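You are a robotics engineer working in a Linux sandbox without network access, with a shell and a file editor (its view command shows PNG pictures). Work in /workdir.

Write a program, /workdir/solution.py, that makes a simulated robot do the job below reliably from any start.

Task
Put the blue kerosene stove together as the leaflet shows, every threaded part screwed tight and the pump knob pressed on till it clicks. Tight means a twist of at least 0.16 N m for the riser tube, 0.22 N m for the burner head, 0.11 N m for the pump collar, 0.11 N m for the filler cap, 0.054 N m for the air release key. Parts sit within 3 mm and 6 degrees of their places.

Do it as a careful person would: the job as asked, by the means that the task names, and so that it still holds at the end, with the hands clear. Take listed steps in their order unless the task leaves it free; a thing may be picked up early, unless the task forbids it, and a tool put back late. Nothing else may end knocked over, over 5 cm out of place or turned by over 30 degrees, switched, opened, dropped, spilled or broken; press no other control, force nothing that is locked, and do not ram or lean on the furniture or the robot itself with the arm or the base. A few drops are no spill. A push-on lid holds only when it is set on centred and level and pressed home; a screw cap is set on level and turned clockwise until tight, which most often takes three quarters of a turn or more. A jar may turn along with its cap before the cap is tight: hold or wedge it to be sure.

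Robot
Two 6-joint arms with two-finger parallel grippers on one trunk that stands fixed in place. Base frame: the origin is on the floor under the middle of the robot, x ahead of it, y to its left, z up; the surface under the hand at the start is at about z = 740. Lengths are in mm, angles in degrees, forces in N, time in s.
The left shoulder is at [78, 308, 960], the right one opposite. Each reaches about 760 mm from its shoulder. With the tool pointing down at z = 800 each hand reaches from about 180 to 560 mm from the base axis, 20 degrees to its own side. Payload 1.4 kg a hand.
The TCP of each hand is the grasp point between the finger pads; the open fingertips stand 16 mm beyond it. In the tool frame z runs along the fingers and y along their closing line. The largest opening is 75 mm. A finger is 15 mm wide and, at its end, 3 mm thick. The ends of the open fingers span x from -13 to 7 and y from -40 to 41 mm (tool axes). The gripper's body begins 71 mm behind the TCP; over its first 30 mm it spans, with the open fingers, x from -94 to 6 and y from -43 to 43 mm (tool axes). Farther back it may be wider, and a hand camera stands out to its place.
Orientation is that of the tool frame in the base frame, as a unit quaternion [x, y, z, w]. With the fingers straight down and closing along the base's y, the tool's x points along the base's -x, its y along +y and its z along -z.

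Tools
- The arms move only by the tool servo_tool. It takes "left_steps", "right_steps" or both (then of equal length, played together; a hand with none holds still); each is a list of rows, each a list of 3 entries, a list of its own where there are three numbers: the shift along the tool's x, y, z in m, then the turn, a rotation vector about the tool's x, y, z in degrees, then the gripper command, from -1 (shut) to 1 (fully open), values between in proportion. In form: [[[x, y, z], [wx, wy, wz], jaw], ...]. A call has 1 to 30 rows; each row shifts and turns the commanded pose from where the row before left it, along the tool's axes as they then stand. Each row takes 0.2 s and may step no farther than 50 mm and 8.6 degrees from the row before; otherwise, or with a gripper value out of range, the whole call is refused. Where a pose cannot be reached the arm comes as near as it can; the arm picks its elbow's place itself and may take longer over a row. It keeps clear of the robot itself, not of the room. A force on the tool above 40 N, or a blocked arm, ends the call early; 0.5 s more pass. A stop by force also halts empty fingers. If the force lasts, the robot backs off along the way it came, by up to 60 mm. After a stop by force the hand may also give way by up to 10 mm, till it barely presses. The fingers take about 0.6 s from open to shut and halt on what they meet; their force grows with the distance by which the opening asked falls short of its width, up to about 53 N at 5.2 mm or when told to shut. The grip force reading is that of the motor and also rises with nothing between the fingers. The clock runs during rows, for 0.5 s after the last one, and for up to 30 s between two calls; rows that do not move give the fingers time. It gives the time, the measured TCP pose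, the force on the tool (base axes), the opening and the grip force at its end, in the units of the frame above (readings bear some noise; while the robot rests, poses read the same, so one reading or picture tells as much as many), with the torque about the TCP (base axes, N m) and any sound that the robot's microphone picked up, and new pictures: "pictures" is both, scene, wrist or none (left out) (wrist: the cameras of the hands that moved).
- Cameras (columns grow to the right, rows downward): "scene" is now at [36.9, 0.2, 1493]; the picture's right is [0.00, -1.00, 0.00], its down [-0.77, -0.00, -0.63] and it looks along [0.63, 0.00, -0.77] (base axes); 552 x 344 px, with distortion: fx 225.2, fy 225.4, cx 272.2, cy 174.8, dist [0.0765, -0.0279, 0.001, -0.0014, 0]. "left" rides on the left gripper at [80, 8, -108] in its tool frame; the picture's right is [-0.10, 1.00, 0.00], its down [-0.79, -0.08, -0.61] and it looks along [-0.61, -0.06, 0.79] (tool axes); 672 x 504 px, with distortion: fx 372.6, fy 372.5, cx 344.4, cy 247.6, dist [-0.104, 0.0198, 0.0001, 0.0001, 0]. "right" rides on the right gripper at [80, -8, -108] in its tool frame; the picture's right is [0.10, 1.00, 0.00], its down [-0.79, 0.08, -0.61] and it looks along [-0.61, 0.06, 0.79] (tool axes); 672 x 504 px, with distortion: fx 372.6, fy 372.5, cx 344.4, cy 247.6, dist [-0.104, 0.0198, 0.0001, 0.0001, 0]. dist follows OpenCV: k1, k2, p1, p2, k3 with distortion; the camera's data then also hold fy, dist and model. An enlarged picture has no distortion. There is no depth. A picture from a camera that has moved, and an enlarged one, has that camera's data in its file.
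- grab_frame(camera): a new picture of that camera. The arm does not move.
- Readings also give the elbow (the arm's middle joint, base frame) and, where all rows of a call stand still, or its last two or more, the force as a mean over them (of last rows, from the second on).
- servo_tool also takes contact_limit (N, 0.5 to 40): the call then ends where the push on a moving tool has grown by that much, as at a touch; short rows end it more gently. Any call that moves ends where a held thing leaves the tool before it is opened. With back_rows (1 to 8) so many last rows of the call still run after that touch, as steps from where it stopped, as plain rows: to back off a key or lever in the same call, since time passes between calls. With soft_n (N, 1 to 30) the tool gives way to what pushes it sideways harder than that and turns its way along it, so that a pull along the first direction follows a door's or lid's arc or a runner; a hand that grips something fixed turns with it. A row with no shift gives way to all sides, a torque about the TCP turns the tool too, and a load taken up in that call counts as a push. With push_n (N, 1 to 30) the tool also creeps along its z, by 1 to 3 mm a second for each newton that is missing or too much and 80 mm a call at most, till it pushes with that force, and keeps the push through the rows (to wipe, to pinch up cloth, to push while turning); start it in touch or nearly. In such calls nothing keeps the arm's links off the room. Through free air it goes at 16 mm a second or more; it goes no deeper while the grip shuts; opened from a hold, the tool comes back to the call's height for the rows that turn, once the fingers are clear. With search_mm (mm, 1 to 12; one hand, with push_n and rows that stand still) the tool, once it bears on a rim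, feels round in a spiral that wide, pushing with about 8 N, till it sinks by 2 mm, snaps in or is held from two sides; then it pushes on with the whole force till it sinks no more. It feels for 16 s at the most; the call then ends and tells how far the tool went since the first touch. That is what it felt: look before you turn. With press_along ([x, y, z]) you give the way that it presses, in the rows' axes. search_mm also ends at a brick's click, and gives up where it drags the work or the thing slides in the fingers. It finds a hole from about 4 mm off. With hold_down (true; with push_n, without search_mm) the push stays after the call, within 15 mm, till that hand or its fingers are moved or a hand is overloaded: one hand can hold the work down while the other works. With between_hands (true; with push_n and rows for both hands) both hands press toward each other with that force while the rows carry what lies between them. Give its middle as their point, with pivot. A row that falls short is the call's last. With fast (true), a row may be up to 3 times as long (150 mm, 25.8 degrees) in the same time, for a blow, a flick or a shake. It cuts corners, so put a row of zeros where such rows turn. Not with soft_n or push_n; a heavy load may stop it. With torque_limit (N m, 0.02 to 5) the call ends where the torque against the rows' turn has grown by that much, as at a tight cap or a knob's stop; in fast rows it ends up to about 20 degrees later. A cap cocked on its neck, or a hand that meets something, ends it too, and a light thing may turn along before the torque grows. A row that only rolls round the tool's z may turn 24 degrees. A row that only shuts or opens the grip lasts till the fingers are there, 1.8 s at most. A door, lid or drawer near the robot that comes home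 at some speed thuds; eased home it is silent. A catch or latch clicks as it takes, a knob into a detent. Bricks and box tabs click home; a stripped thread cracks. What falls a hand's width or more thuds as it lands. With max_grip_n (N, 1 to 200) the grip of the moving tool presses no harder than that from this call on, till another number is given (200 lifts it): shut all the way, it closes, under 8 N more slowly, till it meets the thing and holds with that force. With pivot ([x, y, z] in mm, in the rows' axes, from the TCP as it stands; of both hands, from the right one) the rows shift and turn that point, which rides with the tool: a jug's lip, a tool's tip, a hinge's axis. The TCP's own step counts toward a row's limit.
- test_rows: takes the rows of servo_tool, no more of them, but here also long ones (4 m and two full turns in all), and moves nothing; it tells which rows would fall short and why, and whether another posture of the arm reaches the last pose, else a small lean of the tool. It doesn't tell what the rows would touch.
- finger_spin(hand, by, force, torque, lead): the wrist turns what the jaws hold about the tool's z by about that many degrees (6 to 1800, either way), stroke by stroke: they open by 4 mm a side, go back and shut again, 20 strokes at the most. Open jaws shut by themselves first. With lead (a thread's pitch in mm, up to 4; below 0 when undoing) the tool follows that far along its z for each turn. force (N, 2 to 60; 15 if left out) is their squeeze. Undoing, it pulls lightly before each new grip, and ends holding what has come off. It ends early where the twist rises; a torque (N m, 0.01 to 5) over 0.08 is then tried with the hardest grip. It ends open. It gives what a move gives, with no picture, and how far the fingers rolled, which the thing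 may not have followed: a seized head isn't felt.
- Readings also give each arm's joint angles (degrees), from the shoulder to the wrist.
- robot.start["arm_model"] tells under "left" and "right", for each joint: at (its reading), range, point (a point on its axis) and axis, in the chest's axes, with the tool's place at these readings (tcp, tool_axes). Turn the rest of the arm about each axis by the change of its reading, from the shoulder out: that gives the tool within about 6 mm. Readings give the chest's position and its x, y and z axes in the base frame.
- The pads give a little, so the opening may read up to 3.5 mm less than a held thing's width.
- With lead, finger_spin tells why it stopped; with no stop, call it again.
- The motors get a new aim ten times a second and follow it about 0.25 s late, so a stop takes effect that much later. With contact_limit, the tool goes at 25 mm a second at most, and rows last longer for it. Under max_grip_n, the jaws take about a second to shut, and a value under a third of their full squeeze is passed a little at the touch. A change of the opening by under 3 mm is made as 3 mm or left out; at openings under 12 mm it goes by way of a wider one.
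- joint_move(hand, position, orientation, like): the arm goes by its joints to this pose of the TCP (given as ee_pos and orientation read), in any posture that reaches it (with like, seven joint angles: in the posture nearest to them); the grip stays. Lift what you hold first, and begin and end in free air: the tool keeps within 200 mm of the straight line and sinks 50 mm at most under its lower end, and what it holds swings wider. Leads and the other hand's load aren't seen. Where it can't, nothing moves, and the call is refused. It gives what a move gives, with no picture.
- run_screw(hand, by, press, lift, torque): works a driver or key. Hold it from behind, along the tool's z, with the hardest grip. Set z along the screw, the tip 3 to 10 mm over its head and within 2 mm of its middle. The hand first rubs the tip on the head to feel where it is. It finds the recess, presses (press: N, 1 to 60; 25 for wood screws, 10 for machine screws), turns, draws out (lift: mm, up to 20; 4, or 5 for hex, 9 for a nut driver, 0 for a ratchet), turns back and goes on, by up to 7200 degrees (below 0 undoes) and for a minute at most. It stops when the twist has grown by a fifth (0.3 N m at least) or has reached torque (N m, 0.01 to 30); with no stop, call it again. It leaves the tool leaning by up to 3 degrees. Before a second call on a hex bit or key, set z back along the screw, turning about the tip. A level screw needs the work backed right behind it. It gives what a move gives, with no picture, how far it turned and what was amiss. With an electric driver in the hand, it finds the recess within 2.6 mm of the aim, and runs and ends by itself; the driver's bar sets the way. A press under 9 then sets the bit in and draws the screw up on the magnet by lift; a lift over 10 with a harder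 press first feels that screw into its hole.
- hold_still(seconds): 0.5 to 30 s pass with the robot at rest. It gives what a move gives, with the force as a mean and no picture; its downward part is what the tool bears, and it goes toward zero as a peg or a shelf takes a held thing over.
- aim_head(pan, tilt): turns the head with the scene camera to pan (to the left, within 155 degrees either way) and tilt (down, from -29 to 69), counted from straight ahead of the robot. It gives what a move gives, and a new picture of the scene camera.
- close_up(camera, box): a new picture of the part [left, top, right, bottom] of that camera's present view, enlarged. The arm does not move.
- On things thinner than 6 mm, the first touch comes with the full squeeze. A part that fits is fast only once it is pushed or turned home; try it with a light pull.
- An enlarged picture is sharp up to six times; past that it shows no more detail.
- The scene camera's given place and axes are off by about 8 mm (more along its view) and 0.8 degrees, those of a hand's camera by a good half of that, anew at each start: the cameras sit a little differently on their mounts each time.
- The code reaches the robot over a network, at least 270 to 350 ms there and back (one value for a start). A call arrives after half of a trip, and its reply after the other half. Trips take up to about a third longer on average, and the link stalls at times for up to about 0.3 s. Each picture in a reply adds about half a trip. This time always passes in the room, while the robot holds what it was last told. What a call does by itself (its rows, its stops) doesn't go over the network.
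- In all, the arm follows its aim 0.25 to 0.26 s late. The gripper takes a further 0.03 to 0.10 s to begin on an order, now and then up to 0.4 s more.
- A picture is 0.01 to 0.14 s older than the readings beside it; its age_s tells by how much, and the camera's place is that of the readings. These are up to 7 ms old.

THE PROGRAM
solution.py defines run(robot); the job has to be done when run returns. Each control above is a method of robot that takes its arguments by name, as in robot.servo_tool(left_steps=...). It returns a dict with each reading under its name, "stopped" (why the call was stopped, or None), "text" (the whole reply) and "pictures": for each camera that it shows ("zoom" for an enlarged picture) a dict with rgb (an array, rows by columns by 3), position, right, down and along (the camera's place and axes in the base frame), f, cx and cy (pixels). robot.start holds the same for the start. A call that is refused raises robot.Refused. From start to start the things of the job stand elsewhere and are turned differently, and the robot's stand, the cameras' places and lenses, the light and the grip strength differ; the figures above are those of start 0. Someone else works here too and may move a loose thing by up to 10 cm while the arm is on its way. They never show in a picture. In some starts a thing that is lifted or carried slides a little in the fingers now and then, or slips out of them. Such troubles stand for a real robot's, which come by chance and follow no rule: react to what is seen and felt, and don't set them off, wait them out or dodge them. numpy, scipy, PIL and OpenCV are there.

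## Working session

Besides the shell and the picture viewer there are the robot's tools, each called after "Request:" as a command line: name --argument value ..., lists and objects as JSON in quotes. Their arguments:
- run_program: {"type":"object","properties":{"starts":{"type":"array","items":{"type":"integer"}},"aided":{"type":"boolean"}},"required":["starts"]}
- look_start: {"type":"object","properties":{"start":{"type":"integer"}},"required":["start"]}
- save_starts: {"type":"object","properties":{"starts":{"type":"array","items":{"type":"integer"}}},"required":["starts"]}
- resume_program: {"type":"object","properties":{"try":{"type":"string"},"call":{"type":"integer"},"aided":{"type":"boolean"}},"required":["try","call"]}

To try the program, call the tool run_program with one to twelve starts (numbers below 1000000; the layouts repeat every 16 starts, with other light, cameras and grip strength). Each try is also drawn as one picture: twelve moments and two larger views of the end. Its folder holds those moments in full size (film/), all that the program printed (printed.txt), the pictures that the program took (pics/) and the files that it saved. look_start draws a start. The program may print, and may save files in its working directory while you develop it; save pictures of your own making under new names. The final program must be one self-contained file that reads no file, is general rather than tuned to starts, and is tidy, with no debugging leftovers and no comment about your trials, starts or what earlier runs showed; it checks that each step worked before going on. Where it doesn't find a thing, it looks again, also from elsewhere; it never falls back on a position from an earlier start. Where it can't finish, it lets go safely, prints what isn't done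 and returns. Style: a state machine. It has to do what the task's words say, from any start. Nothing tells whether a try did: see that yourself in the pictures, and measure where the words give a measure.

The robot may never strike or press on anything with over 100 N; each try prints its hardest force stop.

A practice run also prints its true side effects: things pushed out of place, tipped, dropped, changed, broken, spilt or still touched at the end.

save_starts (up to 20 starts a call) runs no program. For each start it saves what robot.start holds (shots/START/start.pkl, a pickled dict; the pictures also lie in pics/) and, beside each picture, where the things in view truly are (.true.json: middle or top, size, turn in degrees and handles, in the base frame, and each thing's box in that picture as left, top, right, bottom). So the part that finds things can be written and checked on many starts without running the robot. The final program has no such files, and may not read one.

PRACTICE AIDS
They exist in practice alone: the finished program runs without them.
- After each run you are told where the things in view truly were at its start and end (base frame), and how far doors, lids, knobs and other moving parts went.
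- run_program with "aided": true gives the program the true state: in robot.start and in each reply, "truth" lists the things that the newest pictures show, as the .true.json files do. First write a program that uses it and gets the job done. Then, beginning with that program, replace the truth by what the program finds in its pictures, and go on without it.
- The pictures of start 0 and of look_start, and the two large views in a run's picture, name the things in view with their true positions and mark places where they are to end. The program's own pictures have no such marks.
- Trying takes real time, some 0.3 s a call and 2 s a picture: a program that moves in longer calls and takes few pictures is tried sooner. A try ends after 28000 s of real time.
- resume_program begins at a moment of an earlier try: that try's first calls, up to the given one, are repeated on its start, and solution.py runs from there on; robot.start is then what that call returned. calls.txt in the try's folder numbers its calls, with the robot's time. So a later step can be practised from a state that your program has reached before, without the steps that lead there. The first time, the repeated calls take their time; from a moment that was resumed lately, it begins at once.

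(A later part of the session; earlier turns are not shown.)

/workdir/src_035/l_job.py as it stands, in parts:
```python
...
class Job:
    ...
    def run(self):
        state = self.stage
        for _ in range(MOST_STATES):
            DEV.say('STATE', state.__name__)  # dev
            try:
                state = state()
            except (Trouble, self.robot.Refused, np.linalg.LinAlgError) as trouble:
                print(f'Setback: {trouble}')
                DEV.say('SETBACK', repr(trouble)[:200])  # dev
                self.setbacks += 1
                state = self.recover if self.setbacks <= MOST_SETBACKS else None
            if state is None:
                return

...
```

```bash
cd /workdir && cat src/k_fitting.py
```

```text
from j_skills import *


# ---------------------------------------------------------------------------
# Fitting a held part to the stove
# ---------------------------------------------------------------------------

SEARCH_PATTERN = [(0, 0), (0, 1.3), (0, -1.3), (0, 0), (-1.2, 2.4), (-1.2, -2.4), (1.2, 0)]
SIGHT_BIAS = 1.1
THREAD_PITCH, THREAD_LENGTH = 1.0, 3.5
SPARE_TURNS = 1100
# Twists at the wrist (N m), the joint's friction included: the most that a free part takes, what ends the long strokes,
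# what proves a part tight if it lasts, and what proves it at once.
FREE_TWIST, STROKE_TWIST, STEP_TWIST, SURE_TWIST = 0.19, 0.3, 0.4, 0.72
COLLAR_DEPTH, ROD_PLAY = 12.0, 9.0


class Fitting:
    """The work of one hand on one part at its seat; goal is where the part has to go, as last measured.

    A part is set down tipped and a little short of its mate, so that its low edge dips in; a shove then takes it
    to where that edge catches, and there it is stood upright.
    """

    def __init__(self, grasp, seat, engaged=None, turned=0.0):
        self.hand, self.part, self.width, self.seat = grasp.hand, grasp.thing, grasp.width, seat
        self.bench, self.name = self.hand.bench, seat.kind.name
        self.grip = self.taken = self.part.local
        options = (seatings(self.hand, self.part, seat, self.grip, self.width, slack) for slack in (1, -1, -3))
        goals = next(filter(None, options), None)
        if not goals:
            raise Trouble(f'the seat of the {self.name} is out of reach')
        self.goal = goals[len(goals) // 2 if seat.threaded else 0]
        step = seat.kind.period or 15
        span = min(15 * (len(goals) - 1), 210) // step * step
        first = -15 * (len(goals) // 2 - (len(goals) - 1 - span // 15) // 2)
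        if engaged is not None:
            first += wrap(yaw_of(engaged) - yaw_of(self.goal))
            self.goal = flat_pose(engaged[:3, 3], yaw_of(engaged))
        self.sweep, self.lag = (first, first + span), 0 * UP
        self.turned, self.reached = turned, 0.0
        self.secure = not seat.threaded and seat.kind is not KNOB
        self.choose_tip()

    def choose_tip(self):
        """Settle which edge of the part is the low one, and by how much it is tipped."""
        hand, seat = self.hand, self.seat
        inward = heading(hand.base - self.goal[:3, 3])
        if seat.kind is LEG:
            inward -= wrap(inward - yaw_of(self.goal) - 45, 90)
        posts, outline = self.bench.posts([self.part]), hand.outline(self.width)
        for self.tip, side in ((seat.tip, 0), (seat.tip, 180), (0.6 * seat.tip, 0), (0.6 * seat.tip, 180), (0, 0)):
            self.low = toward(inward + side)
            tools = [self.tool(seat.entry + height, tip=self.tip) for height in (-4, 0, HOVER)]
            if all(hand.reaches(tool, 1) for tool in tools) and hand.gap(tools[1], outline, posts) > 4:
                break
        self.way = self.low if seat.peg else -self.low
        DEV.say('tip', self.tip, side, self.low, hand.joints_for(tools[1]), self.sweep)  # dev

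    def tool(self, height, turned=0.0, aside=0 * UP, tip=0.0):
        """The tool's pose with the part at a height above its seat."""
        frame = shifted(self.goal @ flat_pose(height * UP, -turned), aside)
        return nudged(frame, np.r_[0, 0, 0, tip * np.cross(UP, self.low)]) @ inverse(self.grip)

    @property
    def foot(self):
        return apply(self.hand.frame, self.grip[:3, 3])

    @property
    def offset(self):
        """Where the part's foot is, counted from its seat."""
        return self.foot - self.goal[:3, 3]

    @property
    def astray(self):
        return norm(self.offset[:2]) > (5 if self.seat.threaded and self.offset[2] < self.seat.entry else 6.5)

    @property
    def over_seat(self):
        """Whether the part, let go where it is, may well come to rest on its mate."""
        offset = self.part.place - self.goal[:3, 3]
        return norm(offset[:2]) < 30 and (self.seat.kind is not PLUNGER or offset[2] < self.seat.entry - 4)

    @property
    def angle(self):
        """How far the hand has turned clockwise from the goal."""
        middle = sum(self.sweep) / 2
        return middle + wrap(yaw_of(self.goal) - yaw_of(self.hand.frame @ self.grip) - middle)

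    @property
    def twist(self):
        """The torque that stands against the hand's clockwise turn."""
        return -self.hand.frame[:3, 2] @ self.hand.reply[self.hand.side + '_wrist_torque']

    def note(self, word):  # dev
        DEV.say(word, self.offset, lean_of(self.hand.frame @ self.grip), self.hand.width, DEV.truth(self.name, self.seat.local[:2, 3]))  # dev

    def hover_pose(self, height, tip):
        """Pegs wait beside their holes, against whose darkness their ends would not show."""
        across = unit(np.cross(UP, self.tool(height)[:3, 0]))
        places = [self.tool(height + HOVER, aside=side * 20 * self.seat.peg * across, tip=tip) for side in (1, -1, 0)]
        outline, posts = self.hand.outline(self.width, self.part.kind, self.grip), self.bench.posts([self.part])
        return next((tool for tool in places if self.hand.reaches(tool) and self.hand.gap(tool, outline, posts) > 9),
                    places[-1])

    def rising(self, height):
        """The tool's pose straight above where it is, with the part no lower than height."""
        return shifted(self.hand.frame, max(height - self.offset[2], 0) * UP)

    def measure(self):
        """Find the part and the tank in the same pictures."""
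        hand, tank = self.hand, self.bench.tank
        check_hold(hand, self.width)
        wide, near = hand.look(), hand.look(self.part.place + 5 * UP, 1.8 if self.part.kind.large else 2.2)
        if not hand.inspect([wide, near], self.taken):
            raise Trouble(f'the {self.name} does not show in the fingers')
        self.grip, yaw = self.part.local, yaw_of(self.goal) - yaw_of(tank.frame)
        seat = hand.locate_tank([wide, near]) @ flat_pose(self.seat.local[:3, 3], yaw)
        sight = unit((self.foot - apply(hand.frame @ inverse(wide.tool), wide.eye)) * (1, 1, 0))
        self.goal = shifted(seat, SIGHT_BIAS * (self.part.kind is not RING) * sight)
        self.note('measured')  # dev

    def lift_for(self, joints, height):
        """The shoulder's turn that lifts the part by height."""
        return math.degrees(height / -joint_twists(self.hand.base, joints, self.foot)[0][1, 2])

    def poise(self, height, aside, tip):
        """Aim the part from above, so that the shoulder alone can set it down; returns the joints for that."""
        hand, target = self.hand, self.goal[:3, 3] + aside + height * UP
        joints, lifted = hand.joints_for(self.tool(height, 0, aside, tip)), self.rising(height + 10)
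        above = joints - SHOULDER_ONLY * self.lift_for(joints, 10)
        hand.follow(hand.line(lifted, 6) + hand.line(hand.tool_for(above), 8, 3, lifted)[:-1] + [above])
        if norm(self.offset[:2]) > 35:
            raise Trouble(f'the {self.name} does not get over its seat')
        for tolerance in (0.12, 0.17, 0.22, 0.3):
            above = hand.fine_joints(self.grip[:3, 3], target)
            above[1] = above[1] - self.lift_for(above, 9) if self.offset[2] < height + 4.5 else hand.joints[1]
            hand.point_wrist(above)
            joints = hand.fine_joints(self.grip[:3, 3], target)
            DEV.say('  wrist', (joints - hand.joints)[3:5], self.offset[2] - height)  # dev
            if norm((joints - hand.joints) * WRIST_ONLY) < tolerance and self.offset[2] > height + 2:
                break
        return joints

    def shove(self, way_to_go):
        """Urge the part along its way, harder and harder, till it catches; False if it slides on instead."""
        hand, start, wag = self.hand, self.offset, 0.2 * self.seat.push * np.cross(UP, self.way)
        rest, gone = hand.order - hand.way * hand.friction * WRIST_ONLY, 0.0
        for share in (0.4, 0.8, 1.25, 1.75, 2.3):
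            force = share * self.seat.push
            if force > 4.5 or share > 2 and gone > way_to_go or force > 4 and gone > way_to_go + 2:
                break
            hand.urge(rest, [force * self.way + side * wag for side in (1, -1, 1, -1, 0)], self.grip[:3, 3])
            moved, before = self.offset - start, gone
            gone = moved @ self.way
            DEV.say('  shove', force, moved @ self.way, moved @ np.cross(UP, self.way), moved[2], DEV.truth(self.name, self.seat.local[:2, 3]))  # dev
            if moved[2] < -2.5 or gone > way_to_go + 8 or before > way_to_go and gone < before + 1.3:
                break
        return gone < way_to_go + 8

    def settle(self):
        """Take the shove off, and wag the part under a firm downward push so that it centres itself."""
        hand, foot, wag = self.hand, self.grip[:3, 3], 0.4 * self.seat.push * np.cross(UP, self.way)
        rest = hand.joints + hand.sag + hand.friction * SHOULDER_ONLY + hand.load_for(hand.joints, -1.6 * self.seat.push * UP, foot)
        hand.urge(rest, [share * wag for share in (0, 1, -1, 0.6, -0.6, 0.3, 0)], foot)
        hand.way = 1.0 * SHOULDER_ONLY
        self.note(' settled')  # dev

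    def work_down(self, upright, twists, bias=0 * UP):
        """Take the part through poses about an upright one, bearing down on it all the while, and let it sink."""
        frames = [nudged(upright, twist) for twist in twists] + [shifted(upright, -depth * UP) for depth in (0, 2, 4)]
        path = [self.hand.joints_for(frame @ inverse(self.grip), self.hand.play) for frame in frames]
        self.hand.bear(path, bias - 1.4 * self.seat.push * UP, self.grip[:3, 3])

    def stand_upright(self, foot):
        upright = flat_pose(foot, yaw_of(self.goal))
        twist = twist_between(upright, self.hand.frame @ self.grip)
        shares = np.linspace(1, 0, int(max(norm(twist[:3]) / 2.5, norm(twist[3:]) / 1.7)) + 2)[1:-1]
        self.work_down(upright, [share * twist for share in shares], 0.15 * self.seat.push * self.way)
        self.note(' upright')  # dev

    def wobble(self):
        leans = [np.r_[0, 0, 0, 2.2 * toward(angle)] for angle in range(0, 450, 45)]
        self.work_down(flat_pose(self.foot, yaw_of(self.goal)), leans)
        self.note(' wobbled')  # dev

    def inside_heights(self, height, landed):
        """The heights between which a part counts as in its mate, having met it at height and come to rest at landed.

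        A threaded part sinks so little that the drop since the landing has to tell.
        """
        if not self.seat.threaded or height > self.seat.entry:
            return -10, height - min(0.55 * height, 7.5 if height > 20 else 5.5)
        thread = self.seat.turns / 360 * THREAD_PITCH
        surely_in, dropped = 0.3 * height + 0.7 * thread - 1.2, landed - max(0.45 * (height - thread), 2.6)
        return thread - 6.5, surely_in if landed < surely_in else min(dropped, (height + thread) / 2 + 0.6)

    def try_entry(self, height, aside, tip):
        """One try at getting the part into its mate; True if it has gone in.

        Above the entry the mate is the plunger's rod, which goes along with a shove and has to be brought back.
        A leg that lands early is pressed down too hard to be shoved.
        """
        seat, on_rod = self.seat, height > self.seat.entry
        self.hand.land(self.poise(height, aside - seat.run_up * bool(tip) * self.way, tip), seat.landing, self.grip[:3, 3])
        self.note(' landed')  # dev
        landed = self.offset[2]
        if seat.kind is LEG and landed > height + 0.5:
            self.goal = shifted(self.goal, min(landed - height + 2.5, 6) * UP)
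            return False
        if landed > height - (5.5 if tip else 2.5):
            if not tip or not self.shove(seat.run_up + ROD_PLAY * on_rod):
                return False
            self.settle()
        deepest, inside = self.inside_heights(height, landed)
        self.stand_upright(self.foot - on_rod * self.offset * (1, 1, 0))
        if self.offset[2] > inside and not self.astray:
            self.wobble()
        entered = deepest < self.offset[2] < inside and (norm(self.offset[:2]) < ROD_PLAY + 2 if on_rod else not self.astray)
        DEV.hook('verdict', self, entered)  # dev
        return entered and (seat.kind is not KNOB or self.press_home())

    def enter(self, height, tip):
        """Find the way in at the height where the part meets its mate."""
        for count, (along, across) in enumerate(SEARCH_PATTERN):
            if count == 3:
                self.hand.go(self.rising(height + 12), step=6)
                self.hand.go(self.hover_pose(height + 12 * (height > self.seat.entry), tip), step=10)
                self.measure()
            check_hold(self.hand, self.width)
            DEV.say('try', count)  # dev
            if self.try_entry(height, along * self.way + across * np.cross(UP, self.way), tip):
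                self.goal = shifted(self.goal, self.offset * (1, 1, 0))
                return
        self.hand.go(self.rising(self.seat.clear + HOVER), step=8)
        raise Trouble(f'the {self.name} does not go in')

    def slide_down(self, end, enough, force):
        """Lower the part along its mate; it has to get below enough."""
        start = self.offset[2]
        for height in np.linspace(start, end, int(max(start - end, 0) / 14) + 2)[1:]:
            self.hand.press(self.hand.line(self.tool(height), 3.5, 2), force)
            self.note(f' lower {height:.0f} {force}')  # dev
            if self.offset[2] > max(height + 3, enough - 2):
                self.wobble()
            if self.offset[2] > height + 6:
                break
        if self.offset[2] > enough or norm(self.offset[:2]) > (11 if self.seat.kind in LONG_KINDS else 6.5):
            self.hand.go(self.rising(self.seat.clear + HOVER), step=8)
            raise Trouble(f'the {self.name} does not slide down')

    def centre(self, height, tolerance):
        """Hold the part over its seat at a height, by small moves of the shoulder and the wrist."""
        hand = self.hand
        for _ in range(4):
            level = abs(height - self.offset[2]) < 2
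            if level and norm(self.offset[:2]) < tolerance:
                break
            joints = hand.fine_joints(self.grip[:3, 3], self.goal[:3, 3] + (self.offset[2] if level else height) * UP)
            joints[1] = hand.joints[1] if level else joints[1]
            hand.point_wrist(joints)
            self.note(f' trim {height}')  # dev

    def lay_ring(self):
        """Lower the ring between the legs' tips. Nothing centres it there, so it is measured again on the way."""
        self.hand.go(self.tool(16), step=6)
        self.centre(14, 2.0)
        self.measure()
        self.centre(9, 1.2)
        self.centre(4, 0.6)

    def insert(self):
        """Bring the part from the air into its mate: to its seat, or to the start of its thread."""
        seat = self.seat
        self.hand.travel(self.hover_pose(seat.clear, self.tip))
        self.measure()
        DEV.hook('trials', self)  # dev
        if seat.kind is RING:
            return self.lay_ring()
        if seat.kind is COLLAR:
            self.enter(seat.clear - COLLAR_DEPTH, self.tip)
            self.slide_down(seat.entry + 12, seat.entry + 18, 0)
            self.measure()
        self.enter(seat.entry, self.tip)
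        if not seat.threaded and seat.kind is not KNOB:
            self.slide_down(0, seat.drop, 1.5)

    def press_home(self):
        """Press down, harder and harder, till the part snaps in."""
        hand = self.hand
        joints, rest, hand.sounds = hand.joints, hand.order, ''
        for force in range(6, 43, 6):
            going = hand.send(hand.rows([rest + hand.load_for(joints, (less - force) * UP) for less in (4.5, 3, 1.5, 0)]))
            self.note(f' press {force:.0f} {hand.reply[hand.side + "_wrist_force"]}')  # dev
            self.secure = 'snap' in hand.sounds or 'click' in hand.sounds
            if self.secure or not going or norm(self.offset[:2]) > 7 + 0.2 * force:
                break
        hand.send(hand.rows(np.linspace(hand.order, hand.joints + hand.sag, 6)[1:]))
        self.note(' eased')  # dev
        return self.secure

    def arc(self, height, start, end, lag=0 * UP):
        """Joints for a turn about the part, slowing down at its end so that the arm does not swing past."""
        steps = np.r_[0, np.ones(int(abs(end - start) / 21)), 0.6, 0.3, 0.1]
        angles = start + (end - start) * np.cumsum(steps) / steps.sum()
        return [self.hand.joints_for(self.tool(height, angle) @ pose(-lag)) for angle in angles]

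    @property
    def forced_apart(self):
        """Whether the fingers stand wider than the flats that they held."""
        return self.hand.width > self.width + 1.2

    def regrip(self, height, squeeze):
        """Open the hand, take it back as far as its sweep and the part's flats allow, and shut it."""
        hand, step = self.hand, self.part.kind.period or 1
        self.reached -= max((self.reached - self.sweep[0] + 1) // step, 0) * step
        back = hand.orders(self.arc(height, self.angle, self.reached, self.lag)[1:])
        rows = hand.rows([hand.joints + hand.sag]) + hand.rows([hand.order], min(2 * self.part.kind.radius + 16, OPEN))
        rows += hand.rows(back + back[-1:], fast=True) + hand.rows([hand.order], 0)
        if not hand.send(rows, fast=True, max_grip_n=squeeze) or hand.width < max(self.width - 4.5, 2):
            raise Trouble(f'the fingers have lost the {self.name}')

    def count_turn(self, start, least):
        self.turned += max(self.reached - start, least)
        self.hand_over(self.hand.frame @ self.grip)

    def stroke(self, height, most):
        """Turn the part on with a light grip, a new one if the sweep is used up; False if the arm was stopped."""
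        hand = self.hand
        again = self.reached > max(self.sweep[1] - 20, self.sweep[0] + self.part.kind.period - 1)
        if again:
            self.regrip(height, self.seat.squeeze)
        if self.forced_apart and self.part.kind is KEY:
            raise Trouble(f'the fingers sit askew on the {self.name}')
        start, self.reached = self.reached, min(self.sweep[1], self.reached + most)
        forth = self.arc(height, start, self.reached)
        orders = [order + hand.load_for(order, -UP) for order in hand.orders(forth[1:], forth[0])]
        going = hand.send(hand.rows(orders, fast=True), fast=True, max_grip_n=self.seat.squeeze)
        self.reached = self.reached if going else self.angle
        self.count_turn(start, 10)
        self.note(f' stroke {self.turned:.0f} h {height:.1f} tw {self.twist:.2f} lag {self.lag.round(1)}')  # dev
        if going and again and self.twist < STROKE_TWIST and not self.forced_apart:
            miss = twist_between(np.eye(4), inverse(self.tool(height, self.reached)) @ hand.frame)[:3]
            self.lag = np.clip(self.lag + 0.6 * miss * (1, 0, 1), -5, 5)
        return going

    def stands_twist(self, height):
        """Turn the part on in short steps with the hardest grip; True once it stands far more twist than it needs."""
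        hand, resisted = self.hand, 0
        self.regrip(height, 200)
        for count in range(30):
            start, late = self.angle, self.turned - self.seat.turns
            goal = self.tool(height, start + (7 if late < 80 else 14))
            going = hand.send(hand.rows(hand.orders([hand.joints_for(goal)]) * 2))
            self.reached = self.angle
            self.count_turn(start, 3)
            self.note(f' twist {self.twist:.2f} at {self.turned:.0f}')  # dev
            resisted = max(resisted + (1 if self.twist > STEP_TWIST else -1), 0)
            if going and (self.twist > SURE_TWIST or resisted >= 5):
                return True
            if not going or self.reached > self.sweep[1] - 14 + 24 * bool(resisted) or count and late < -40 and not resisted:
                break
        return False

    def screw(self):
        """Turn the part down its thread, in long strokes till it is nearly home and then in short ones.

        The key's wing forces the fingers apart once it is tight; they must not slide past its corners.
        """
        def sunk():
            return min(self.turned / 360 * THREAD_PITCH, THREAD_LENGTH)
        top, free = self.offset[2] + sunk(), not self.turned
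        self.hand_over(self.part.frame)
        while not self.secure:
            left = self.seat.turns - 10 - self.turned
            if left < -SPARE_TURNS:
                raise Trouble(f'the {self.name} does not get tight')
            if self.seat.kind is KEY:
                self.secure = self.stroke(top - sunk(), 62) and self.forced_apart and self.twist > FREE_TWIST and left < 200
            elif free and left > 15:
                free = self.stroke(top - sunk(), left) and self.twist < STROKE_TWIST and not self.forced_apart
            else:
                self.secure, free = self.stands_twist(top - sunk()), True

    def hand_over(self, frame):
        """Count the part as a piece of the stove, in its seat and turned like frame."""
        tank = self.bench.tank
        self.part.local, self.part.carrier = flat_pose(self.seat.local[:3, 3], yaw_of(frame) - yaw_of(tank.frame)), tank

    def release(self):
        hand, part = self.hand, self.part
        self.hand_over(part.frame)
        room = 9 if part.kind is INNER_CAP else 14
        hand.let_go(max(self.width, 2 * part.kind.radius * self.seat.threaded) + room)
        hand.withdraw(45)
        hand.send(hand.rows([hand.order] * 2, OPEN), max_grip_n=200)


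def stove_views(hand, part):
    """A wide and a close view of a part on the stove, placed in the tank's frame by the tank that they show."""
    views = [hand.look(), hand.look(part.middle, 1.5 if part.kind.large else 2.2)]
    tank = hand.bench.sight_tank(views)
    for view in views if tank else ():
        view.frame = inverse(tank.frame) @ view.frame
        view.gripper = [(shapes, inverse(tank.frame) @ frame) for shapes, frame in view.gripper]
    return views if tank else []


def seen_on_stove(bench, part, views):
    """The part's pose in the tank's frame as these views show it, or None."""
    if not views:
        return None
    kind, fits = part.kind, []
    others = [(shapes, inverse(bench.tank.frame) @ frame) for shapes, frame in bench.bodies([part])]
    yaws = {RISER: (20, -20), KEY: (30, -30, 60, -60, 90)}.get(kind, ())
    lean = 0.7 if kind is LEG else 2
    for height, yaw in [(0, 0)] + [(0, yaw) for yaw in yaws] + [(8, 0)]:
        guess = part.local @ flat_pose(height * UP, yaw)
        fits.append(fit_body(views, kind.shapes, guess, [1, 1, 3, lean, lean, 12], 6, 0, others))
        DEV.say('SITS', kind.name, len(views), twist_between(part.local, fits[-1].frame), fits[-1].support, fits[-1].count, DEV.truth(kind.name, part.local[:2, 3]))  # dev
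        if fits[-1].support > 0.75:
            break
    fit = max(fits, key=lambda fit: fit.support + 0.1 * (fit is fits[0]))
    return fit.frame if fit.support > 0.55 else None
```

```bash
cd /workdir && cat src/h_hand.py src/c_search.py
```

```text
from g_bench import *


# ---------------------------------------------------------------------------
# An arm with its gripper and camera
# ---------------------------------------------------------------------------

ARM_ERRORS = {'offsets': ([0] * 6, [1, 1, 1, 2.5, 2.5, 2.5]),
              'backlash': ([0.19, 0.02, 0.02, 0.1, 0.15, 0.08], [0.05] * 6),
              'droop': ([0] * 6, [0.01, 0.5, 0.5, 0.5, 0.5, 0.5]),
              'tool': ([0] * 6, [4, 4, 4, 1.5, 1.5, 1.5]),
              'base': ([0] * 6, [4, 4, 3, 0.4, 0.4, 0.7])}
CLEAR_SIGHT = unit(vec(-0.3, -0.02, 1))
OPEN = 75.0
PINCH = vec(-1, 0, 8)
WRIST_MOTORS, MOTOR_RADIUS = np.array([(0, 0, 0), (0, 0, -WRIST), (58, 0, -WRIST)]), 30.0
SLIDES = [vec(x, 0, z) for x, z in ((0, 0), (2, -8), (0, -4), (2, 6), (6, 0), (-6, 0))]


class Hand(Drive):
    """Poses here are where the tool truly is, as far as the belief tells."""

    def __init__(self, robot, side, bench):
        self.bench, self.belief = bench, bench.belief
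        super().__init__(robot, side)
        self.unknowns = self.belief.add(*(np.ravel(column) for column in zip(*ARM_ERRORS.values())))
        self.lens = View(robot.start['pictures'][side])
        self.mount = inverse(read_pose(robot.start, side)) @ self.lens.told
        self.fingers = np.eye(4)
        self.parking = joints_for(self.base, pose((250, self.sign * 470, 985), tool_axes(self.sign * 40, 10)))

    @property
    def held(self):
        return next(iter(self.bench.load_of(self)), None)

    def send(self, rows, **options):
        width, going = self.width, super().send(rows, **options)
        if self.held and self.width < width - 3:
            raise Trouble(f'the {self.held.kind.name} has slipped in the fingers')
        return going

    def model(self, joints, play):
        """The pose of the camera's bracket at this posture, as a function of the unknowns."""
        middle = apply(tool_at(self.base, joints), vec(-44, 0, -100))
        levers = joint_twists(self.base, joints, middle)[0][:, 2] / 300

        def bracket(values):
            offsets, backlash, droop, slant, footing = values[self.unknowns].reshape(5, 6)
            frame = tool_at(self.base, joints + offsets - backlash * play + droop * levers)
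            return nudged(frame @ nudged(np.eye(4), slant), footing, self.base)
        return bracket

    def tool_for(self, joints, play=0):
        return self.model(joints, play)(self.belief.values) @ self.fingers

    @property
    def frame(self):
        return self.tool_for(self.joints, self.play)

    def joints_for(self, tool, play=0):
        """The joint readings at which the tool truly has this pose, or comes nearest to it."""
        joints = joints_for(self.base, tool, stretch=True)
        for _ in range(3):
            wanted = tool_at(self.base, joints) @ inverse(self.tool_for(joints, play)) @ tool
            joints = joints_for(self.base, wanted, stretch=True)
        return joints

    def reaches(self, tool, slack=0.0):
        joints = joints_for(self.base, tool, stretch=True)
        near = joint_slack(joints) > -12 and self.sign * joints[0] > -INWARD_SWIVEL
        return near and joint_slack(self.joints_for(tool)) > slack

    def outline(self, width, kind=None, grip=None):
        """Points (x, y, z, radius) of the gripper and of what it holds, in the tool's frame."""
        points = hull_points(round(width))
        points = np.c_[points, np.zeros(len(points))]
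        if kind:
            load = np.vstack([kind.posts, np.c_[kind.corners, np.full(len(kind.corners), 0.01)]])
            points = np.vstack([points, np.c_[apply(grip, load[:, :3]), load[:, 3]]])
        return points

    def gap(self, tool, outline, posts):
        """The least distance to the posts and the table; fingertips and held parts may come down to the table."""
        points = np.c_[apply(tool, outline[:, :3]), outline[:, 3]]
        allowance = np.where((outline[:, 2] > -20) | (outline[:, 3] > 0), 15, 0)
        motors = apply(link_frames(self.base, joints_for(self.base, tool, stretch=True))[3], WRIST_MOTORS)
        wrist = np.c_[motors - MOTOR_RADIUS * UP, np.full(len(motors), MOTOR_RADIUS)]
        return min(gap_between(np.vstack([points, wrist]), posts), (points[:, 2] + allowance).min() - TABLE)

    def line(self, goal, step=20.0, turning=6.0, start=None):
        start = self.frame if start is None else start
        twist = twist_between(start, goal)
        count = int(max(norm(twist[:3]) / step, norm(twist[3:]) / turning)) + 1
        return [self.joints_for(nudged(start, twist * part)) for part in np.arange(1, count + 1) / count]

    def raised(self, joints, height):
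        """Joints with the tool lifted to height, tipped outward as far as the reach makes that necessary."""
        tool = tool_at(self.base, joints)
        tool[2, 3] = max(height, tool[2, 3])
        for tip in range(0, 50, 4):
            lifted = joints_for(self.base, nudged(tool, np.r_[0, 0, 0, tip * toward(joints[0] - 90)]))
            if joint_slack(lifted) > -1:
                return lifted
        return joints - vec(0, 12, 0, 0, 0, 0)

    def route(self, start, end, width):
        """A path of joints that keeps clear of the things on the table."""
        held = self.held
        outline = self.outline(self.width, held.kind, held.local) if held else self.outline(width)
        posts = self.bench.posts([held])
        ends = [self.tool_for(joints) for joints in (start, end)]
        gaps = [self.gap(tool, outline, posts) for tool in ends]
        best, widest = None, -1e9
        for lift in (None, 0, 30, 60, 100, 150, 210):
            stops = [start, end]
            if lift is not None:
                height = max(tool[2, 3] for tool in ends) + lift
                stops[1:1] = [self.raised(joints, height) for joints in stops]
            path = [joints for pair in zip(stops, stops[1:]) for joints in self.between(*pair)]
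            least = 1e9
            for joints in path:
                tool = self.tool_for(joints)
                wanted = min([28] + [gap + 0.25 * norm(tool[:3, 3] - near[:3, 3]) for gap, near in zip(gaps, ends)])
                least = min(least, self.gap(tool, outline, posts) - wanted + 1)
            if least > widest:
                best, widest = path, least
            if least >= 0:
                break
        DEV.say('tight route', round(widest)) if widest < 0 else None  # dev
        return best

    def between(self, start, end):
        """Joints on the way from start to end, a row apart."""
        tools = [tool_at(self.base, joints) for joints in np.linspace(start, end, 5)]
        steps = [twist_between(*pair) for pair in zip(tools, tools[1:])]
        count = 4 * max(max(norm(step[:3]) / 48, norm(step[3:]) / 13) for step in steps)
        return list(np.linspace(start, end, int(count + 0.97) + 1)[1:])

    def travel(self, goal, jaw=None):
        """Go to a pose, or to joints, through free air; an arm that is held up backs away and tries again."""
        end = self.joints_for(goal) if goal.ndim == 2 else goal
        for _ in range(2):
            self.follow(self.route(self.joints, end, max(self.jaw, jaw or 0)) + [end], jaw, fast=True)
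            DEV.hook('arrived', self, end)  # dev
            if abs(self.joints - np.clip(end, LOWEST, HIGHEST)).max() < 10:
                return
            self.withdraw(30)
        raise Trouble(f'the {self.side} arm is held up on its way')

    def go(self, goal, jaw=None, step=20.0):
        self.follow(self.line(goal, step), jaw)

    def withdraw(self, distance=50.0):
        """Back away from what stands between the fingers: straight up, along the fingers, or up and tipped outward."""
        ways = (shifted(self.frame, distance * UP), self.frame @ pose(-distance * UP))
        tipped = self.tool_for(self.raised(self.joints, tool_at(self.base, self.joints)[2, 3] + distance))
        self.go(next((tool for tool in ways if self.reaches(tool)), tipped), step=14)

    def park(self):
        if abs(self.joints - self.parking).max() > 8:
            self.travel(self.parking)

    def exact_joints(self, goal):
        """Joints for a pose near by, allowing for the play that the move there takes up."""
        change = self.joints_for(goal, self.play) - self.joints
        return self.joints_for(goal, np.clip(self.play + change / 0.15, -1, 1))

    def fine_joints(self, point, target):
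        """Joints that bring a point of the tool to target by the shoulder and the wrist alone."""
        used = SHOULDER_ONLY + WRIST_ONLY > 0
        joints, play = self.joints.copy(), np.where(used, 1.0, self.play)
        for _ in range(3):
            shifts = joint_twists(self.base, joints, apply(tool_at(self.base, joints), point))[0]
            joints[used] += np.degrees(np.linalg.solve(shifts[used].T, target - apply(self.tool_for(joints, play), point)))
        return joints

    def miss(self, goal, point):
        """How far a point that rides with the tool is from where the goal would have it."""
        return apply(goal, point) - apply(self.frame, point)

    def place_at(self, goal, point, tolerance, step=8.0):
        """Go straight to a pose near by, and correct till a point of the tool is within tolerance sideways."""
        self.follow(self.line(goal, step)[:-1] + [self.exact_joints(goal)])
        misses = [self.miss(goal, point)]  # dev
        for _ in range(4):
            miss = self.miss(goal, point)
            if norm(miss * (1, 1, 0.5)) < tolerance or norm(self.reply[self.side + '_wrist_force']) > 20:
                break
            self.creep(self.exact_joints(goal))
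            misses.append(self.miss(goal, point))  # dev
        DEV.say('place_at', misses)  # dev

    def shut(self, **options):
        self.send(self.rows([self.order] * 2, 0), **options)

    def let_go(self, jaw):
        """Open, with the motors' push taken off first."""
        self.send(self.rows([self.joints + self.sag]) + self.rows([self.order] * 2, min(jaw, OPEN)))

    def seeing(self, point, distance, pitch, roll, lean=0.0):
        """A tool pose from which point shows clear of the fingers."""
        axes = tool_axes(heading(point - self.base), pitch) @ turn([lean, 0, 0]) @ turn([0, 0, roll])
        return pose(point - axes @ (self.mount[:3, 3] + distance * CLEAR_SIGHT), axes)

    def visit(self, point, distance, roll=0.0, lean=0.0, pitch=0, past=()):
        """Go where the camera shows point past these bodies, as upright as the reach allows; False if there is no such place."""
        outline, posts = self.outline(OPEN), self.bench.posts()
        for pitch in (*range(pitch, 56, 5), *range(pitch - 5, -31, -5)):
            tool = self.seeing(point, distance, pitch, roll, lean)
            eye = apply(tool, self.mount[:3, 3])
            in_sight = not past or cast(past, eye, unit(point - eye)[None], TABLE)[0][0] > distance
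            if in_sight and self.reaches(tool, 2) and self.gap(tool, outline, posts) > 35:
                self.travel(tool, OPEN)
                return True
        return False

    def look(self, at=None, magnify=1.0):
        bracket = self.model(self.joints, self.play)
        self.lens.frame = bracket(self.belief.values) @ self.mount
        if at is None:
            view = View(self.robot.grab_frame(camera=self.side)['pictures'][self.side], self.lens.table_tone)
        else:
            view = zoomed(self.robot, self.side, self.lens, at, magnify)
        view.place, view.unknowns = lambda values: bracket(values) @ self.mount, self.unknowns
        view.frame, view.tool = self.lens.frame, self.frame
        view.gripper = [(gripper_shapes(self.width), view.tool)]
        DEV.view(view, self.bench, self)  # dev
        return view

    def find_fingers(self, view):
        """Measure where the fingers stand before the camera."""
        view.gripper = [(gripper_shapes(self.width)[4:], view.tool)]
        fit = fit_body([view], finger_shapes(self.width), view.tool, [5, 5, 5, 0.01, 0.01, 0.01], 12, TABLE, self.bench.bodies())
        DEV.say(self.side, 'fingers', (inverse(view.tool) @ fit.frame)[:3, 3], round(fit.support, 2))  # dev
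        if fit.support > 0.6:
            self.fingers = self.fingers @ inverse(view.tool) @ fit.frame
        return fit.support > 0.6

    def inspect(self, views, expected):
        """Measure how the held part lies in the fingers; it may have slid or tipped."""
        part, view = self.held, views[0]
        axes = block_diag(view.tool[:3, :3], view.tool[:3, :3])
        others = self.bench.bodies([part])
        starts = [(slide, (2, 0.7, 2, 0.6, 0.8, 1.5), 6) for slide in SLIDES]
        starts.insert(1, (SLIDES[0], (5, 1, 5, 1, 7, 2), 14 if part.kind.large else 7))
        fits = []
        for slide, spread, reach in starts:
            fits.append(fit_body(views, part.kind.shapes, view.tool @ shifted(expected, slide),
                                 axes @ np.diag(np.square(spread)) @ axes.T, reach, TABLE, others, apply(view.tool, PINCH)))
            DEV.say('in hand', twist_between(expected, inverse(view.tool) @ fits[-1].frame), fits[-1].support, fits[-1].clarity, fits[-1].count)  # dev
            if fits[-1].support > 0.9:
                break
        best = max(fits, key=lambda fit: fit.clarity + 0.03 * (fit is fits[0])
                   - 0.004 * norm(twist_between(view.tool @ expected, fit.frame)))
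        if best.support > 0.45:
            part.local = inverse(view.tool) @ best.frame
        return best.support > 0.45

    def locate_tank(self, views):
        """The tank's pose as these views show it, which near by is truer than the belief's."""
        fit = self.bench.sight_tank(views)
        if not fit:
            raise Trouble('the tank is not in sight')
        return self.frame @ inverse(views[0].tool) @ fit.frame
from c_models import *


# ---------------------------------------------------------------------------
# Searching a picture for loose parts
# ---------------------------------------------------------------------------

FLOORS = TABLE + vec(0, 9.4, 104)
GOOD_MATCH = 0.6


class Match(Thing):
    """A place where a picture may show a kind of part."""

    def __init__(self, kind, frame, quality):
        super().__init__(kind, frame)
        self.quality = quality


def ranked(matches):
    return sorted(matches, key=lambda match: -match.quality)


def pixel_grid(middle, count, step):
    line = np.arange(-count, count + 1) * step
    return np.stack(np.meshgrid(line + middle[0], line + middle[1]), -1)


class Search:
    """Looks for the shapes of parts among the colours of a view, leaving out what the bodies in hidden cover.

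    A part that has fallen may also lie on the tank.
    """

    def __init__(self, view, hidden, on_tank=False):
        self.view, self.hidden, self.grounds = view, hidden, (WOOD, BLUE) if on_tank else (WOOD,)
        pixels = np.stack(np.meshgrid(np.arange(2, view.width, 4), np.arange(2, view.height, 4)), -1)
        material = cast(hidden, view.eye, view.rays(pixels), TABLE)[1].reshape(pixels.shape[:2])
        clear = cv2.erode(np.isin(material, self.grounds).astype(np.float32), np.ones((3, 3)))
        self.clear = cv2.resize(clear, (view.width, view.height))
        self.clear[[0, -1]] = self.clear[:, [0, -1]] = 0

    def spots(self, kind):
        """Places on the ground where a patch of the kind's colour shows, and how wide each patch is."""
        view = self.view
        mask = (view.likeness[kind.material] * self.clear > 0.5).astype(np.uint8)
        _, _, boxes, middles = cv2.connectedComponentsWithStats(cv2.morphologyEx(mask, cv2.MORPH_CLOSE, np.ones((3, 3))))
        for box, pixel in zip(boxes[1:], middles[1:]):
            floor = TABLE
            if BLUE in self.grounds and box[4] > 20:
                ray = view.rays(pixel)
                behind = view.eye[2] + cast(self.hidden, view.eye, ray, TABLE)[0][0] * ray[0, 2]
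                floor = FLOORS[np.argmin(abs(FLOORS - behind))]
            point = view.on_level(pixel, floor + kind.middle[2])[0]
            scale = norm(point - view.eye) / view.focal[0]
            if box[4] * scale ** 2 > 0.3 * kind.radius ** 2 and max(box[2:4]) * scale < 6 * kind.reach + 120:
                yield point - UP * kind.middle[2], max(box[2:4]) * scale

    def shows(self, thing):
        """Whether the thing would be in plain sight where it is thought to be."""
        middle, radius = thing.middle, thing.kind.radius
        points = middle + [0.7 * radius * toward(angle) for angle in range(0, 360, 45)]
        steep = unit(self.view.eye - middle)[2] > 0.55 and (middle - self.view.eye) @ self.view.frame[:3, 2] > 40
        return steep and sample(self.clear, self.view.project(points)).mean() > 0.8

    def match(self, kind, frame, span):
        """The best match of the kind within span of frame."""
        view, middle = self.view, apply(frame, kind.middle)
        centre, scale = view.project(middle), view.focal[0] / ((middle - view.eye) @ view.frame[:3, 2])
        step = kind.reach * scale / 22
        inner, outer = pixel_grid(centre, 28, step), pixel_grid(centre, 29 + int(span * scale / step), step)
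        drawn = cast([(kind.shapes, frame)], view.eye, view.rays(inner), TABLE - 0.5)[1].reshape(inner.shape[:2])
        body = (drawn > WOOD).astype(np.float32)
        margin = 3 if step > 0.8 else 5
        ring = cv2.dilate(body, np.ones((margin + 4,) * 2)) - cv2.dilate(body, np.ones((margin,) * 2))
        clear = sample(self.clear, outer)

        def total(mask, material=None):
            image = clear if material is None else sample(view.likeness[material], outer) * clear
            return cv2.matchTemplate(image, mask.astype(np.float32), cv2.TM_CCORR)
        shown = {material: total(drawn == material) for material in set(np.unique(drawn)) & set(view.likeness) - {WOOD}}
        weights = {material: (np.maximum(area, 0) + 1) ** -0.5 for material, area in shown.items()}
        filled = sum(total(drawn == material, material) * weights[material] for material in shown)
        filled = filled / (sum(shown[material] * weights[material] for material in shown) + 0.1)
        around, ground = total(ring) + 1, sum(total(ring, material) for material in self.grounds)
        spilt = (0.6 * total(ring, kind.material) + 0.4 * (around - ground)) / around
        share = total(body) / (body.sum() + 1)
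        quality = (filled - spilt) * (0.85 + 0.15 * share) * (share > 0.45)
        best = np.array(np.unravel_index(quality.argmax(), quality.shape))
        found = view.on_level(centre + (best[::-1] - (len(quality) - 1) / 2) * step, middle[2])[0]
        return Match(kind, shifted(frame, found - middle), quality.max())

    def closest(self, kind, place, span, yaw=None):
        """The best match about a place, near that yaw or at any."""
        step = 5 if kind.reach > 5 * kind.radius else 15
        yaws = np.arange(0, max(kind.period, 1), step) if yaw is None else [yaw]
        best = ranked(self.match(kind, flat_pose(place, yaw) @ pose(-kind.middle * (1, 1, 0)), span) for yaw in yaws)[0]
        for spread in (0.4 * step, 0.2 * step) if kind.period else (0,):
            trials = [best.frame @ flat_pose((0, 0, 0), yaw) for yaw in {-spread, 0, spread}]
            best = ranked(self.match(kind, trial, 0.2 * kind.reach) for trial in trials)[0]
        return best

    def candidates(self, kinds, near=None, within=150.0):
        """Matches of these kinds, the best first."""
        return ranked(self.closest(kind, place, max(width / 2 - kind.radius, 0) + 0.5 * kind.reach)
                      for kind in kinds for place, width in self.spots(kind)
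                      if (near is None or norm((place - near)[:2]) < within + width / 2) and 150 < place[0] < 950)


def aligned(view, thing, others):
    """The pose in which the edges of a thing with a wing, lugs or a bright rod show best."""
    kind = thing.kind
    fitted = fit_body([view], kind.shapes, thing.frame, [5, 5, 2, 1, 1, 5], 6, TABLE, others).frame

    def clarity(frame):
        edges = Edges(view, kind.shapes, frame, view.gripper + others, TABLE, 3, 3)
        return edges.targets(np.zeros(len(edges.pixels)), 2.0)[1].mean() if len(edges.pixels) else 0
    pivot = apply(fitted, kind.shapes[0].middle)
    best = max((nudged(fitted, np.r_[0, 0, 0, yaw * UP], pivot) for yaw in wrap(np.arange(0, kind.period, 3), kind.period)),
               key=clarity)
    DEV.say('align', kind.name, wrap(yaw_of(best) - yaw_of(thing.frame)))  # dev
    return standing([*best[:2, 3], yaw_of(best)], thing.place[2])


def distinct(matches):
    """The best few matches, each at a place of its own."""
    kept = []
    for match in ranked(matches):
        if all(norm(match.middle - other.middle) > 18 for other in kept):
            kept.append(match)
    return kept[:3]


def share_out(offers, eye, taken=()):
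    """From offers (part, matches), the best choice of at most one match per part, no two on the same patch."""
    if not offers:
        return 0.0, {}
    (part, matches), rest = offers[0], offers[1:]
    best = share_out(rest, eye, taken)
    for match in matches:
        middle, radius = match.middle, match.kind.radius
        if match.quality > GOOD_MATCH and all(norm(np.cross(middle - other, unit(middle - eye))) > 0.6 * (radius + size)
                                              for other, size in taken):
            worth, chosen = share_out(rest, eye, (*taken, (middle, radius)))
            if worth + match.quality - 0.3 > best[0]:
                best = worth + match.quality - 0.3, {**chosen, part: match}
    return best
```

```bash
cd /workdir && for s in 562 564 569; do echo == $s; grep -nE "SETBACK|Traceback|DROP|SKIP|stood|inspect|recognise" runs/038_start$s/dev.txt | cut -c1-230 | awk 'BEGIN{p=""} {k=$4 $5 $6 $7 $8; if(k!=p) print; p=k}' | tail -22; done
```

```text
== 562
150:413s c179 p36 DROP priming cup .54 [417.4 -55.3 876.3]
151:416s c181 p36 SETBACK Trouble('let drop')
159:427s c190 p39 recognise priming cup 0 ((0 0 .75 .36 -18) (180 0 .60 .29 -32)) (T [107.2 106.3] -2.0 26.0 35.0 15)
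375:838s c392 p76 DROP leg .44 [456.0 263.9 836.6]
377:842s c394 p76 SETBACK Trouble('let drop')
385:862s c403 p79 recognise leg 90 ((90 92 .87 .77 37) (90 93 .92 .75 50) (90 -87 .77 .62 31) (90 -88 .89 .76 43)) (T [-124.3 137.4] .00 8.0 -89.0 90)
396:904s c418 p80 stood [-4.9 -3.5 -.68 .09 -.75 -.16] (T [267.2 108.5] .00 144.0 88.0 25)
411:916s c424 p82 SETBACK Trouble('the leg does not get over its seat')
414:918s c425 p82 SETBACK Trouble('the seat of the leg is out of reach')
437:940s c438 p82 SKIP leg
447:955s c445 p83 SETBACK Trouble('the filler cap has slipped in the fingers')
456:968s c454 p86 recognise filler cap 0 ((0 0 .96 .74 63) (101 18 .88 .22 -43) (154 -9 .95 .35 -12) (154 168 .91 .24 -39)) (T [137.9 149.8] .00 24.0 -88.0 0)
598:1299s c598 p100 DROP pump collar .91 [387.3 -136.9 926.1]
600:1302s c600 p100 SETBACK Trouble('let drop')
608:1313s c609 p103 recognise pump collar 0 ((0 0 .96 .77 61) (180 0 .91 .45 14)) (T [152.2 105.6] .00 15.0 86.0 0)
== 564
78:230s c106 p28 DROP riser tube .68 [390.4 -13.4 827.0]
79:233s c108 p28 SETBACK Trouble('let drop')
87:244s c117 p31 recognise riser tube 90 ((90 96 .86 .54 44) (90 -87 .63 .30 -32)) (T [70.3 116.1] -6.0 32.0 -86.0 90)
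101:283s c132 p34 recognise riser tube 0 ((0 6 .95 .65 90) (90 -177 .71 .16 -77)) (T [-395.3 -28.1] .00 57.0 91.0 0)
434:942s c451 p96 DROP filler cap .72 [348.0 -98.5 918.5]
435:946s c453 p96 SETBACK Trouble('let drop')
446:976s c477 p113 SETBACK Trouble('the filler cap is not where it seemed to be')
498:1051s c531 p143 SKIP filler cap
506:1068s c540 p144 DROP pump plunger .45 [416.7 136.0 972.6]
508:1071s c542 p144 SETBACK Trouble('let drop')
517:1091s c551 p147 recognise pump plunger 93 ((0 0 .87 .15 -24) (93 -35 .90 .64 16)) (T [-51.1 151.9] -6.0 17.0 -35.0 93)
566:1188s c585 p154 stood [-13.7 -3.8 -3.0 .39 -2.1 -.74] (T [-435.8 -5.6] 2.0 86.0 73.0 45)
576:1196s c589 p156 SETBACK Trouble('the pump plunger does not show in the fingers')
656:1236s c617 p170 SKIP pump plunger
== 569
163:417s c186 p39 DROP burner head .56 [394.9 -115.2 902.2]
164:420s c188 p39 SETBACK Trouble('let drop')
172:432s c197 p42 recognise burner head 64 ((0 0 .85 .22 -57) (64 123 .97 .60 68) (165 -84 .87 .27 -35) (165 87 .83 .20 -54)) (T [208.8 215.9] -19.0 60.0 73.0 63)
487:1069s c512 p100 DROP air release key .86 [341.4 -150.6 896.1]
488:1072s c514 p100 SETBACK Trouble('let drop')
496:1084s c522 p102 SETBACK Trouble('the air release key is not where it seemed to be')
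504:1093s c529 p105 recognise air release key 0 ((0 51 .76 .56 24) (63 57 .70 .33 -11) (63 -132 .53 .26 -24)) (T [204.8 12.2] 105.0 127.0 -44.0 0)
562:1232s c587 p111 DROP pump plunger .51 [453.3 119.4 941.6]
564:1236s c589 p111 SETBACK Trouble('let drop')
573:1250s c598 p114 recognise pump plunger 93 ((0 0 .93 .20 -23) (93 -17 .97 .69 26)) (T [-32.2 246.7] -5.0 16.0 -18.0 93)
600:1314s c625 p118 stood [-13.2 -1.0 7.5 .54 -3.8 -.26] (T [-193.5 11.1] 72.0 93.0 -97.0 90)
610:1322s c629 p120 SETBACK Trouble('the pump plunger does not show in the fingers')
690:1361s c657 p134 SKIP pump plunger
```

```bash
cd /workdir && for r in 026 029 034; do for d in runs/${r}_start*; do echo -n "${d#runs/}: "; grep -h -E "Setback|Not done" $d/printed.txt | sed 's/Setback: //; s/the //g' | uniq -c | awk '{$1=$1};1' | tr '\n' ';' | cut -c1-200; echo; done; done; grep -h "stood" runs/03*_start*/dev.txt runs/02[3-9]_start*/dev.txt | cut -c1-150
```

```text
026_start520: 1 fingers have missed air release key;

026_start521: 
026_start522: 
026_start523: 
026_start524: 
026_start525: 
026_start526: 
026_start527: 5 pump knob is not where it was;1 pump collar has slipped in fingers;

026_start528: 
026_start529: 
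026_start530: 
026_start531: 2 leg has slipped in fingers;2 leg is not where it seemed to be;

029_start527: 
029_start533: 
029_start539: 1 fingers have missed air release key;

029_start541: 1 fingers sit askew on air release key;

029_start542: 1 filler cap has slipped in fingers;1 fingers have missed air release key;1 pump knob has slipped in fingers;

029_start543: 1 fingers have missed pump collar;

029_start544: 1 burner head is not where it was;

029_start545: 1 outer burner cap does not go in;1 fingers have lost air release key;

029_start546: 1 pot ring has slipped in fingers;

029_start547: 
029_start548: 
029_start549: 1 fingers have missed riser tube;

034_start542: 1 riser tube has slipped in fingers;1 inner burner cap is not where it was;1 outer burner cap has slipped in fingers;1 fingers have missed pot ring;

034_start550: 1 outer burner cap does not go in;2 leg does not go in;7 row 1 steps farther than a row can; nothing moved;1 Not done: leg, leg, leg, pot ring, filler cap, air release key, pump plunger, pump collar, 

034_start551: 1 fingers have missed pot ring;

034_start552: 9 tank or rack is not in sight;1 Not done: riser tube, priming cup, burner head, inner burner cap, outer burner cap, leg, leg, leg, pot ring, filler cap, air release key, pump plunger, pump collar, pu

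034_start553: 
034_start554: 
034_start555: 1 fingers sit askew on air release key;

034_start556: 1 fingers have lost air release key;

034_start557: 1 fingers have missed air release key;

034_start559: 1 burner head does not go in;

034_start560: 1 fingers have missed air release key;

034_start561: 1 fingers have lost air release key;1 air release key is not on stove;7 air release key is out of reach;1 Not done: air release key, pump plunger, pump collar, pump knob;1 pump knob does not go in;

1070s c491 p98 stood [-8.2 -1.1 4.0 -.11 -1.7 -.35] (T [-431.9 118.5] .00 154.0 -52.0 6)
904s c418 p80 stood [-4.9 -3.5 -.68 .09 -.75 -.16] (T [267.2 108.5] .00 144.0 88.0 25)
1170s c609 p267 stood [1.5 -1.2 -2.9 .46 -.17 -.09] (T [-194.1 17.8] 14.0 152.0 -132.0 30)
1188s c585 p154 stood [-13.7 -3.8 -3.0 .39 -2.1 -.74] (T [-435.8 -5.6] 2.0 86.0 73.0 45)
1211s c581 p99 stood [-9.0 2.3 .64 -.10 -1.3 .30] (T [-510.8 58.1] .00 154.0 110.0 8)
1314s c625 p118 stood [-13.2 -1.0 7.5 .54 -3.8 -.26] (T [-193.5 11.1] 72.0 93.0 -97.0 90)
914s c428 p83 stood [3.9 -.38 -2.3 .43 .65 .19] (T [-108.0 151.4] 2.0 144.0 -151.0 26)
1014s c483 p95 stood [132.3 -9.5 -114.3 1.2 79.3 -.27] (T [-171.9 -16.5] -1.0 154.0 -151.0 7)
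1068s c509 p98 stood [.59 -2.0 2.7 .10 .40 -.17] (T [-452.9 124.4] 18.0 149.0 149.0 35)
231s c114 p30 stood [-5.0 -1.6 .16 .39 -.89 -.49] (T [-404.2 -36.3] -1.0 101.0 -177.0 6)
612s c300 p58 stood [2.4 .63 2.1 -.06 .33 .18] (T [-517.0 123.8] -1.0 154.0 -88.0 3)
924s c425 p84 stood [-11.1 -2.8 4.3 .36 -1.8 .13] (T [-525.8 114.5] .00 154.0 100.0 5)
```

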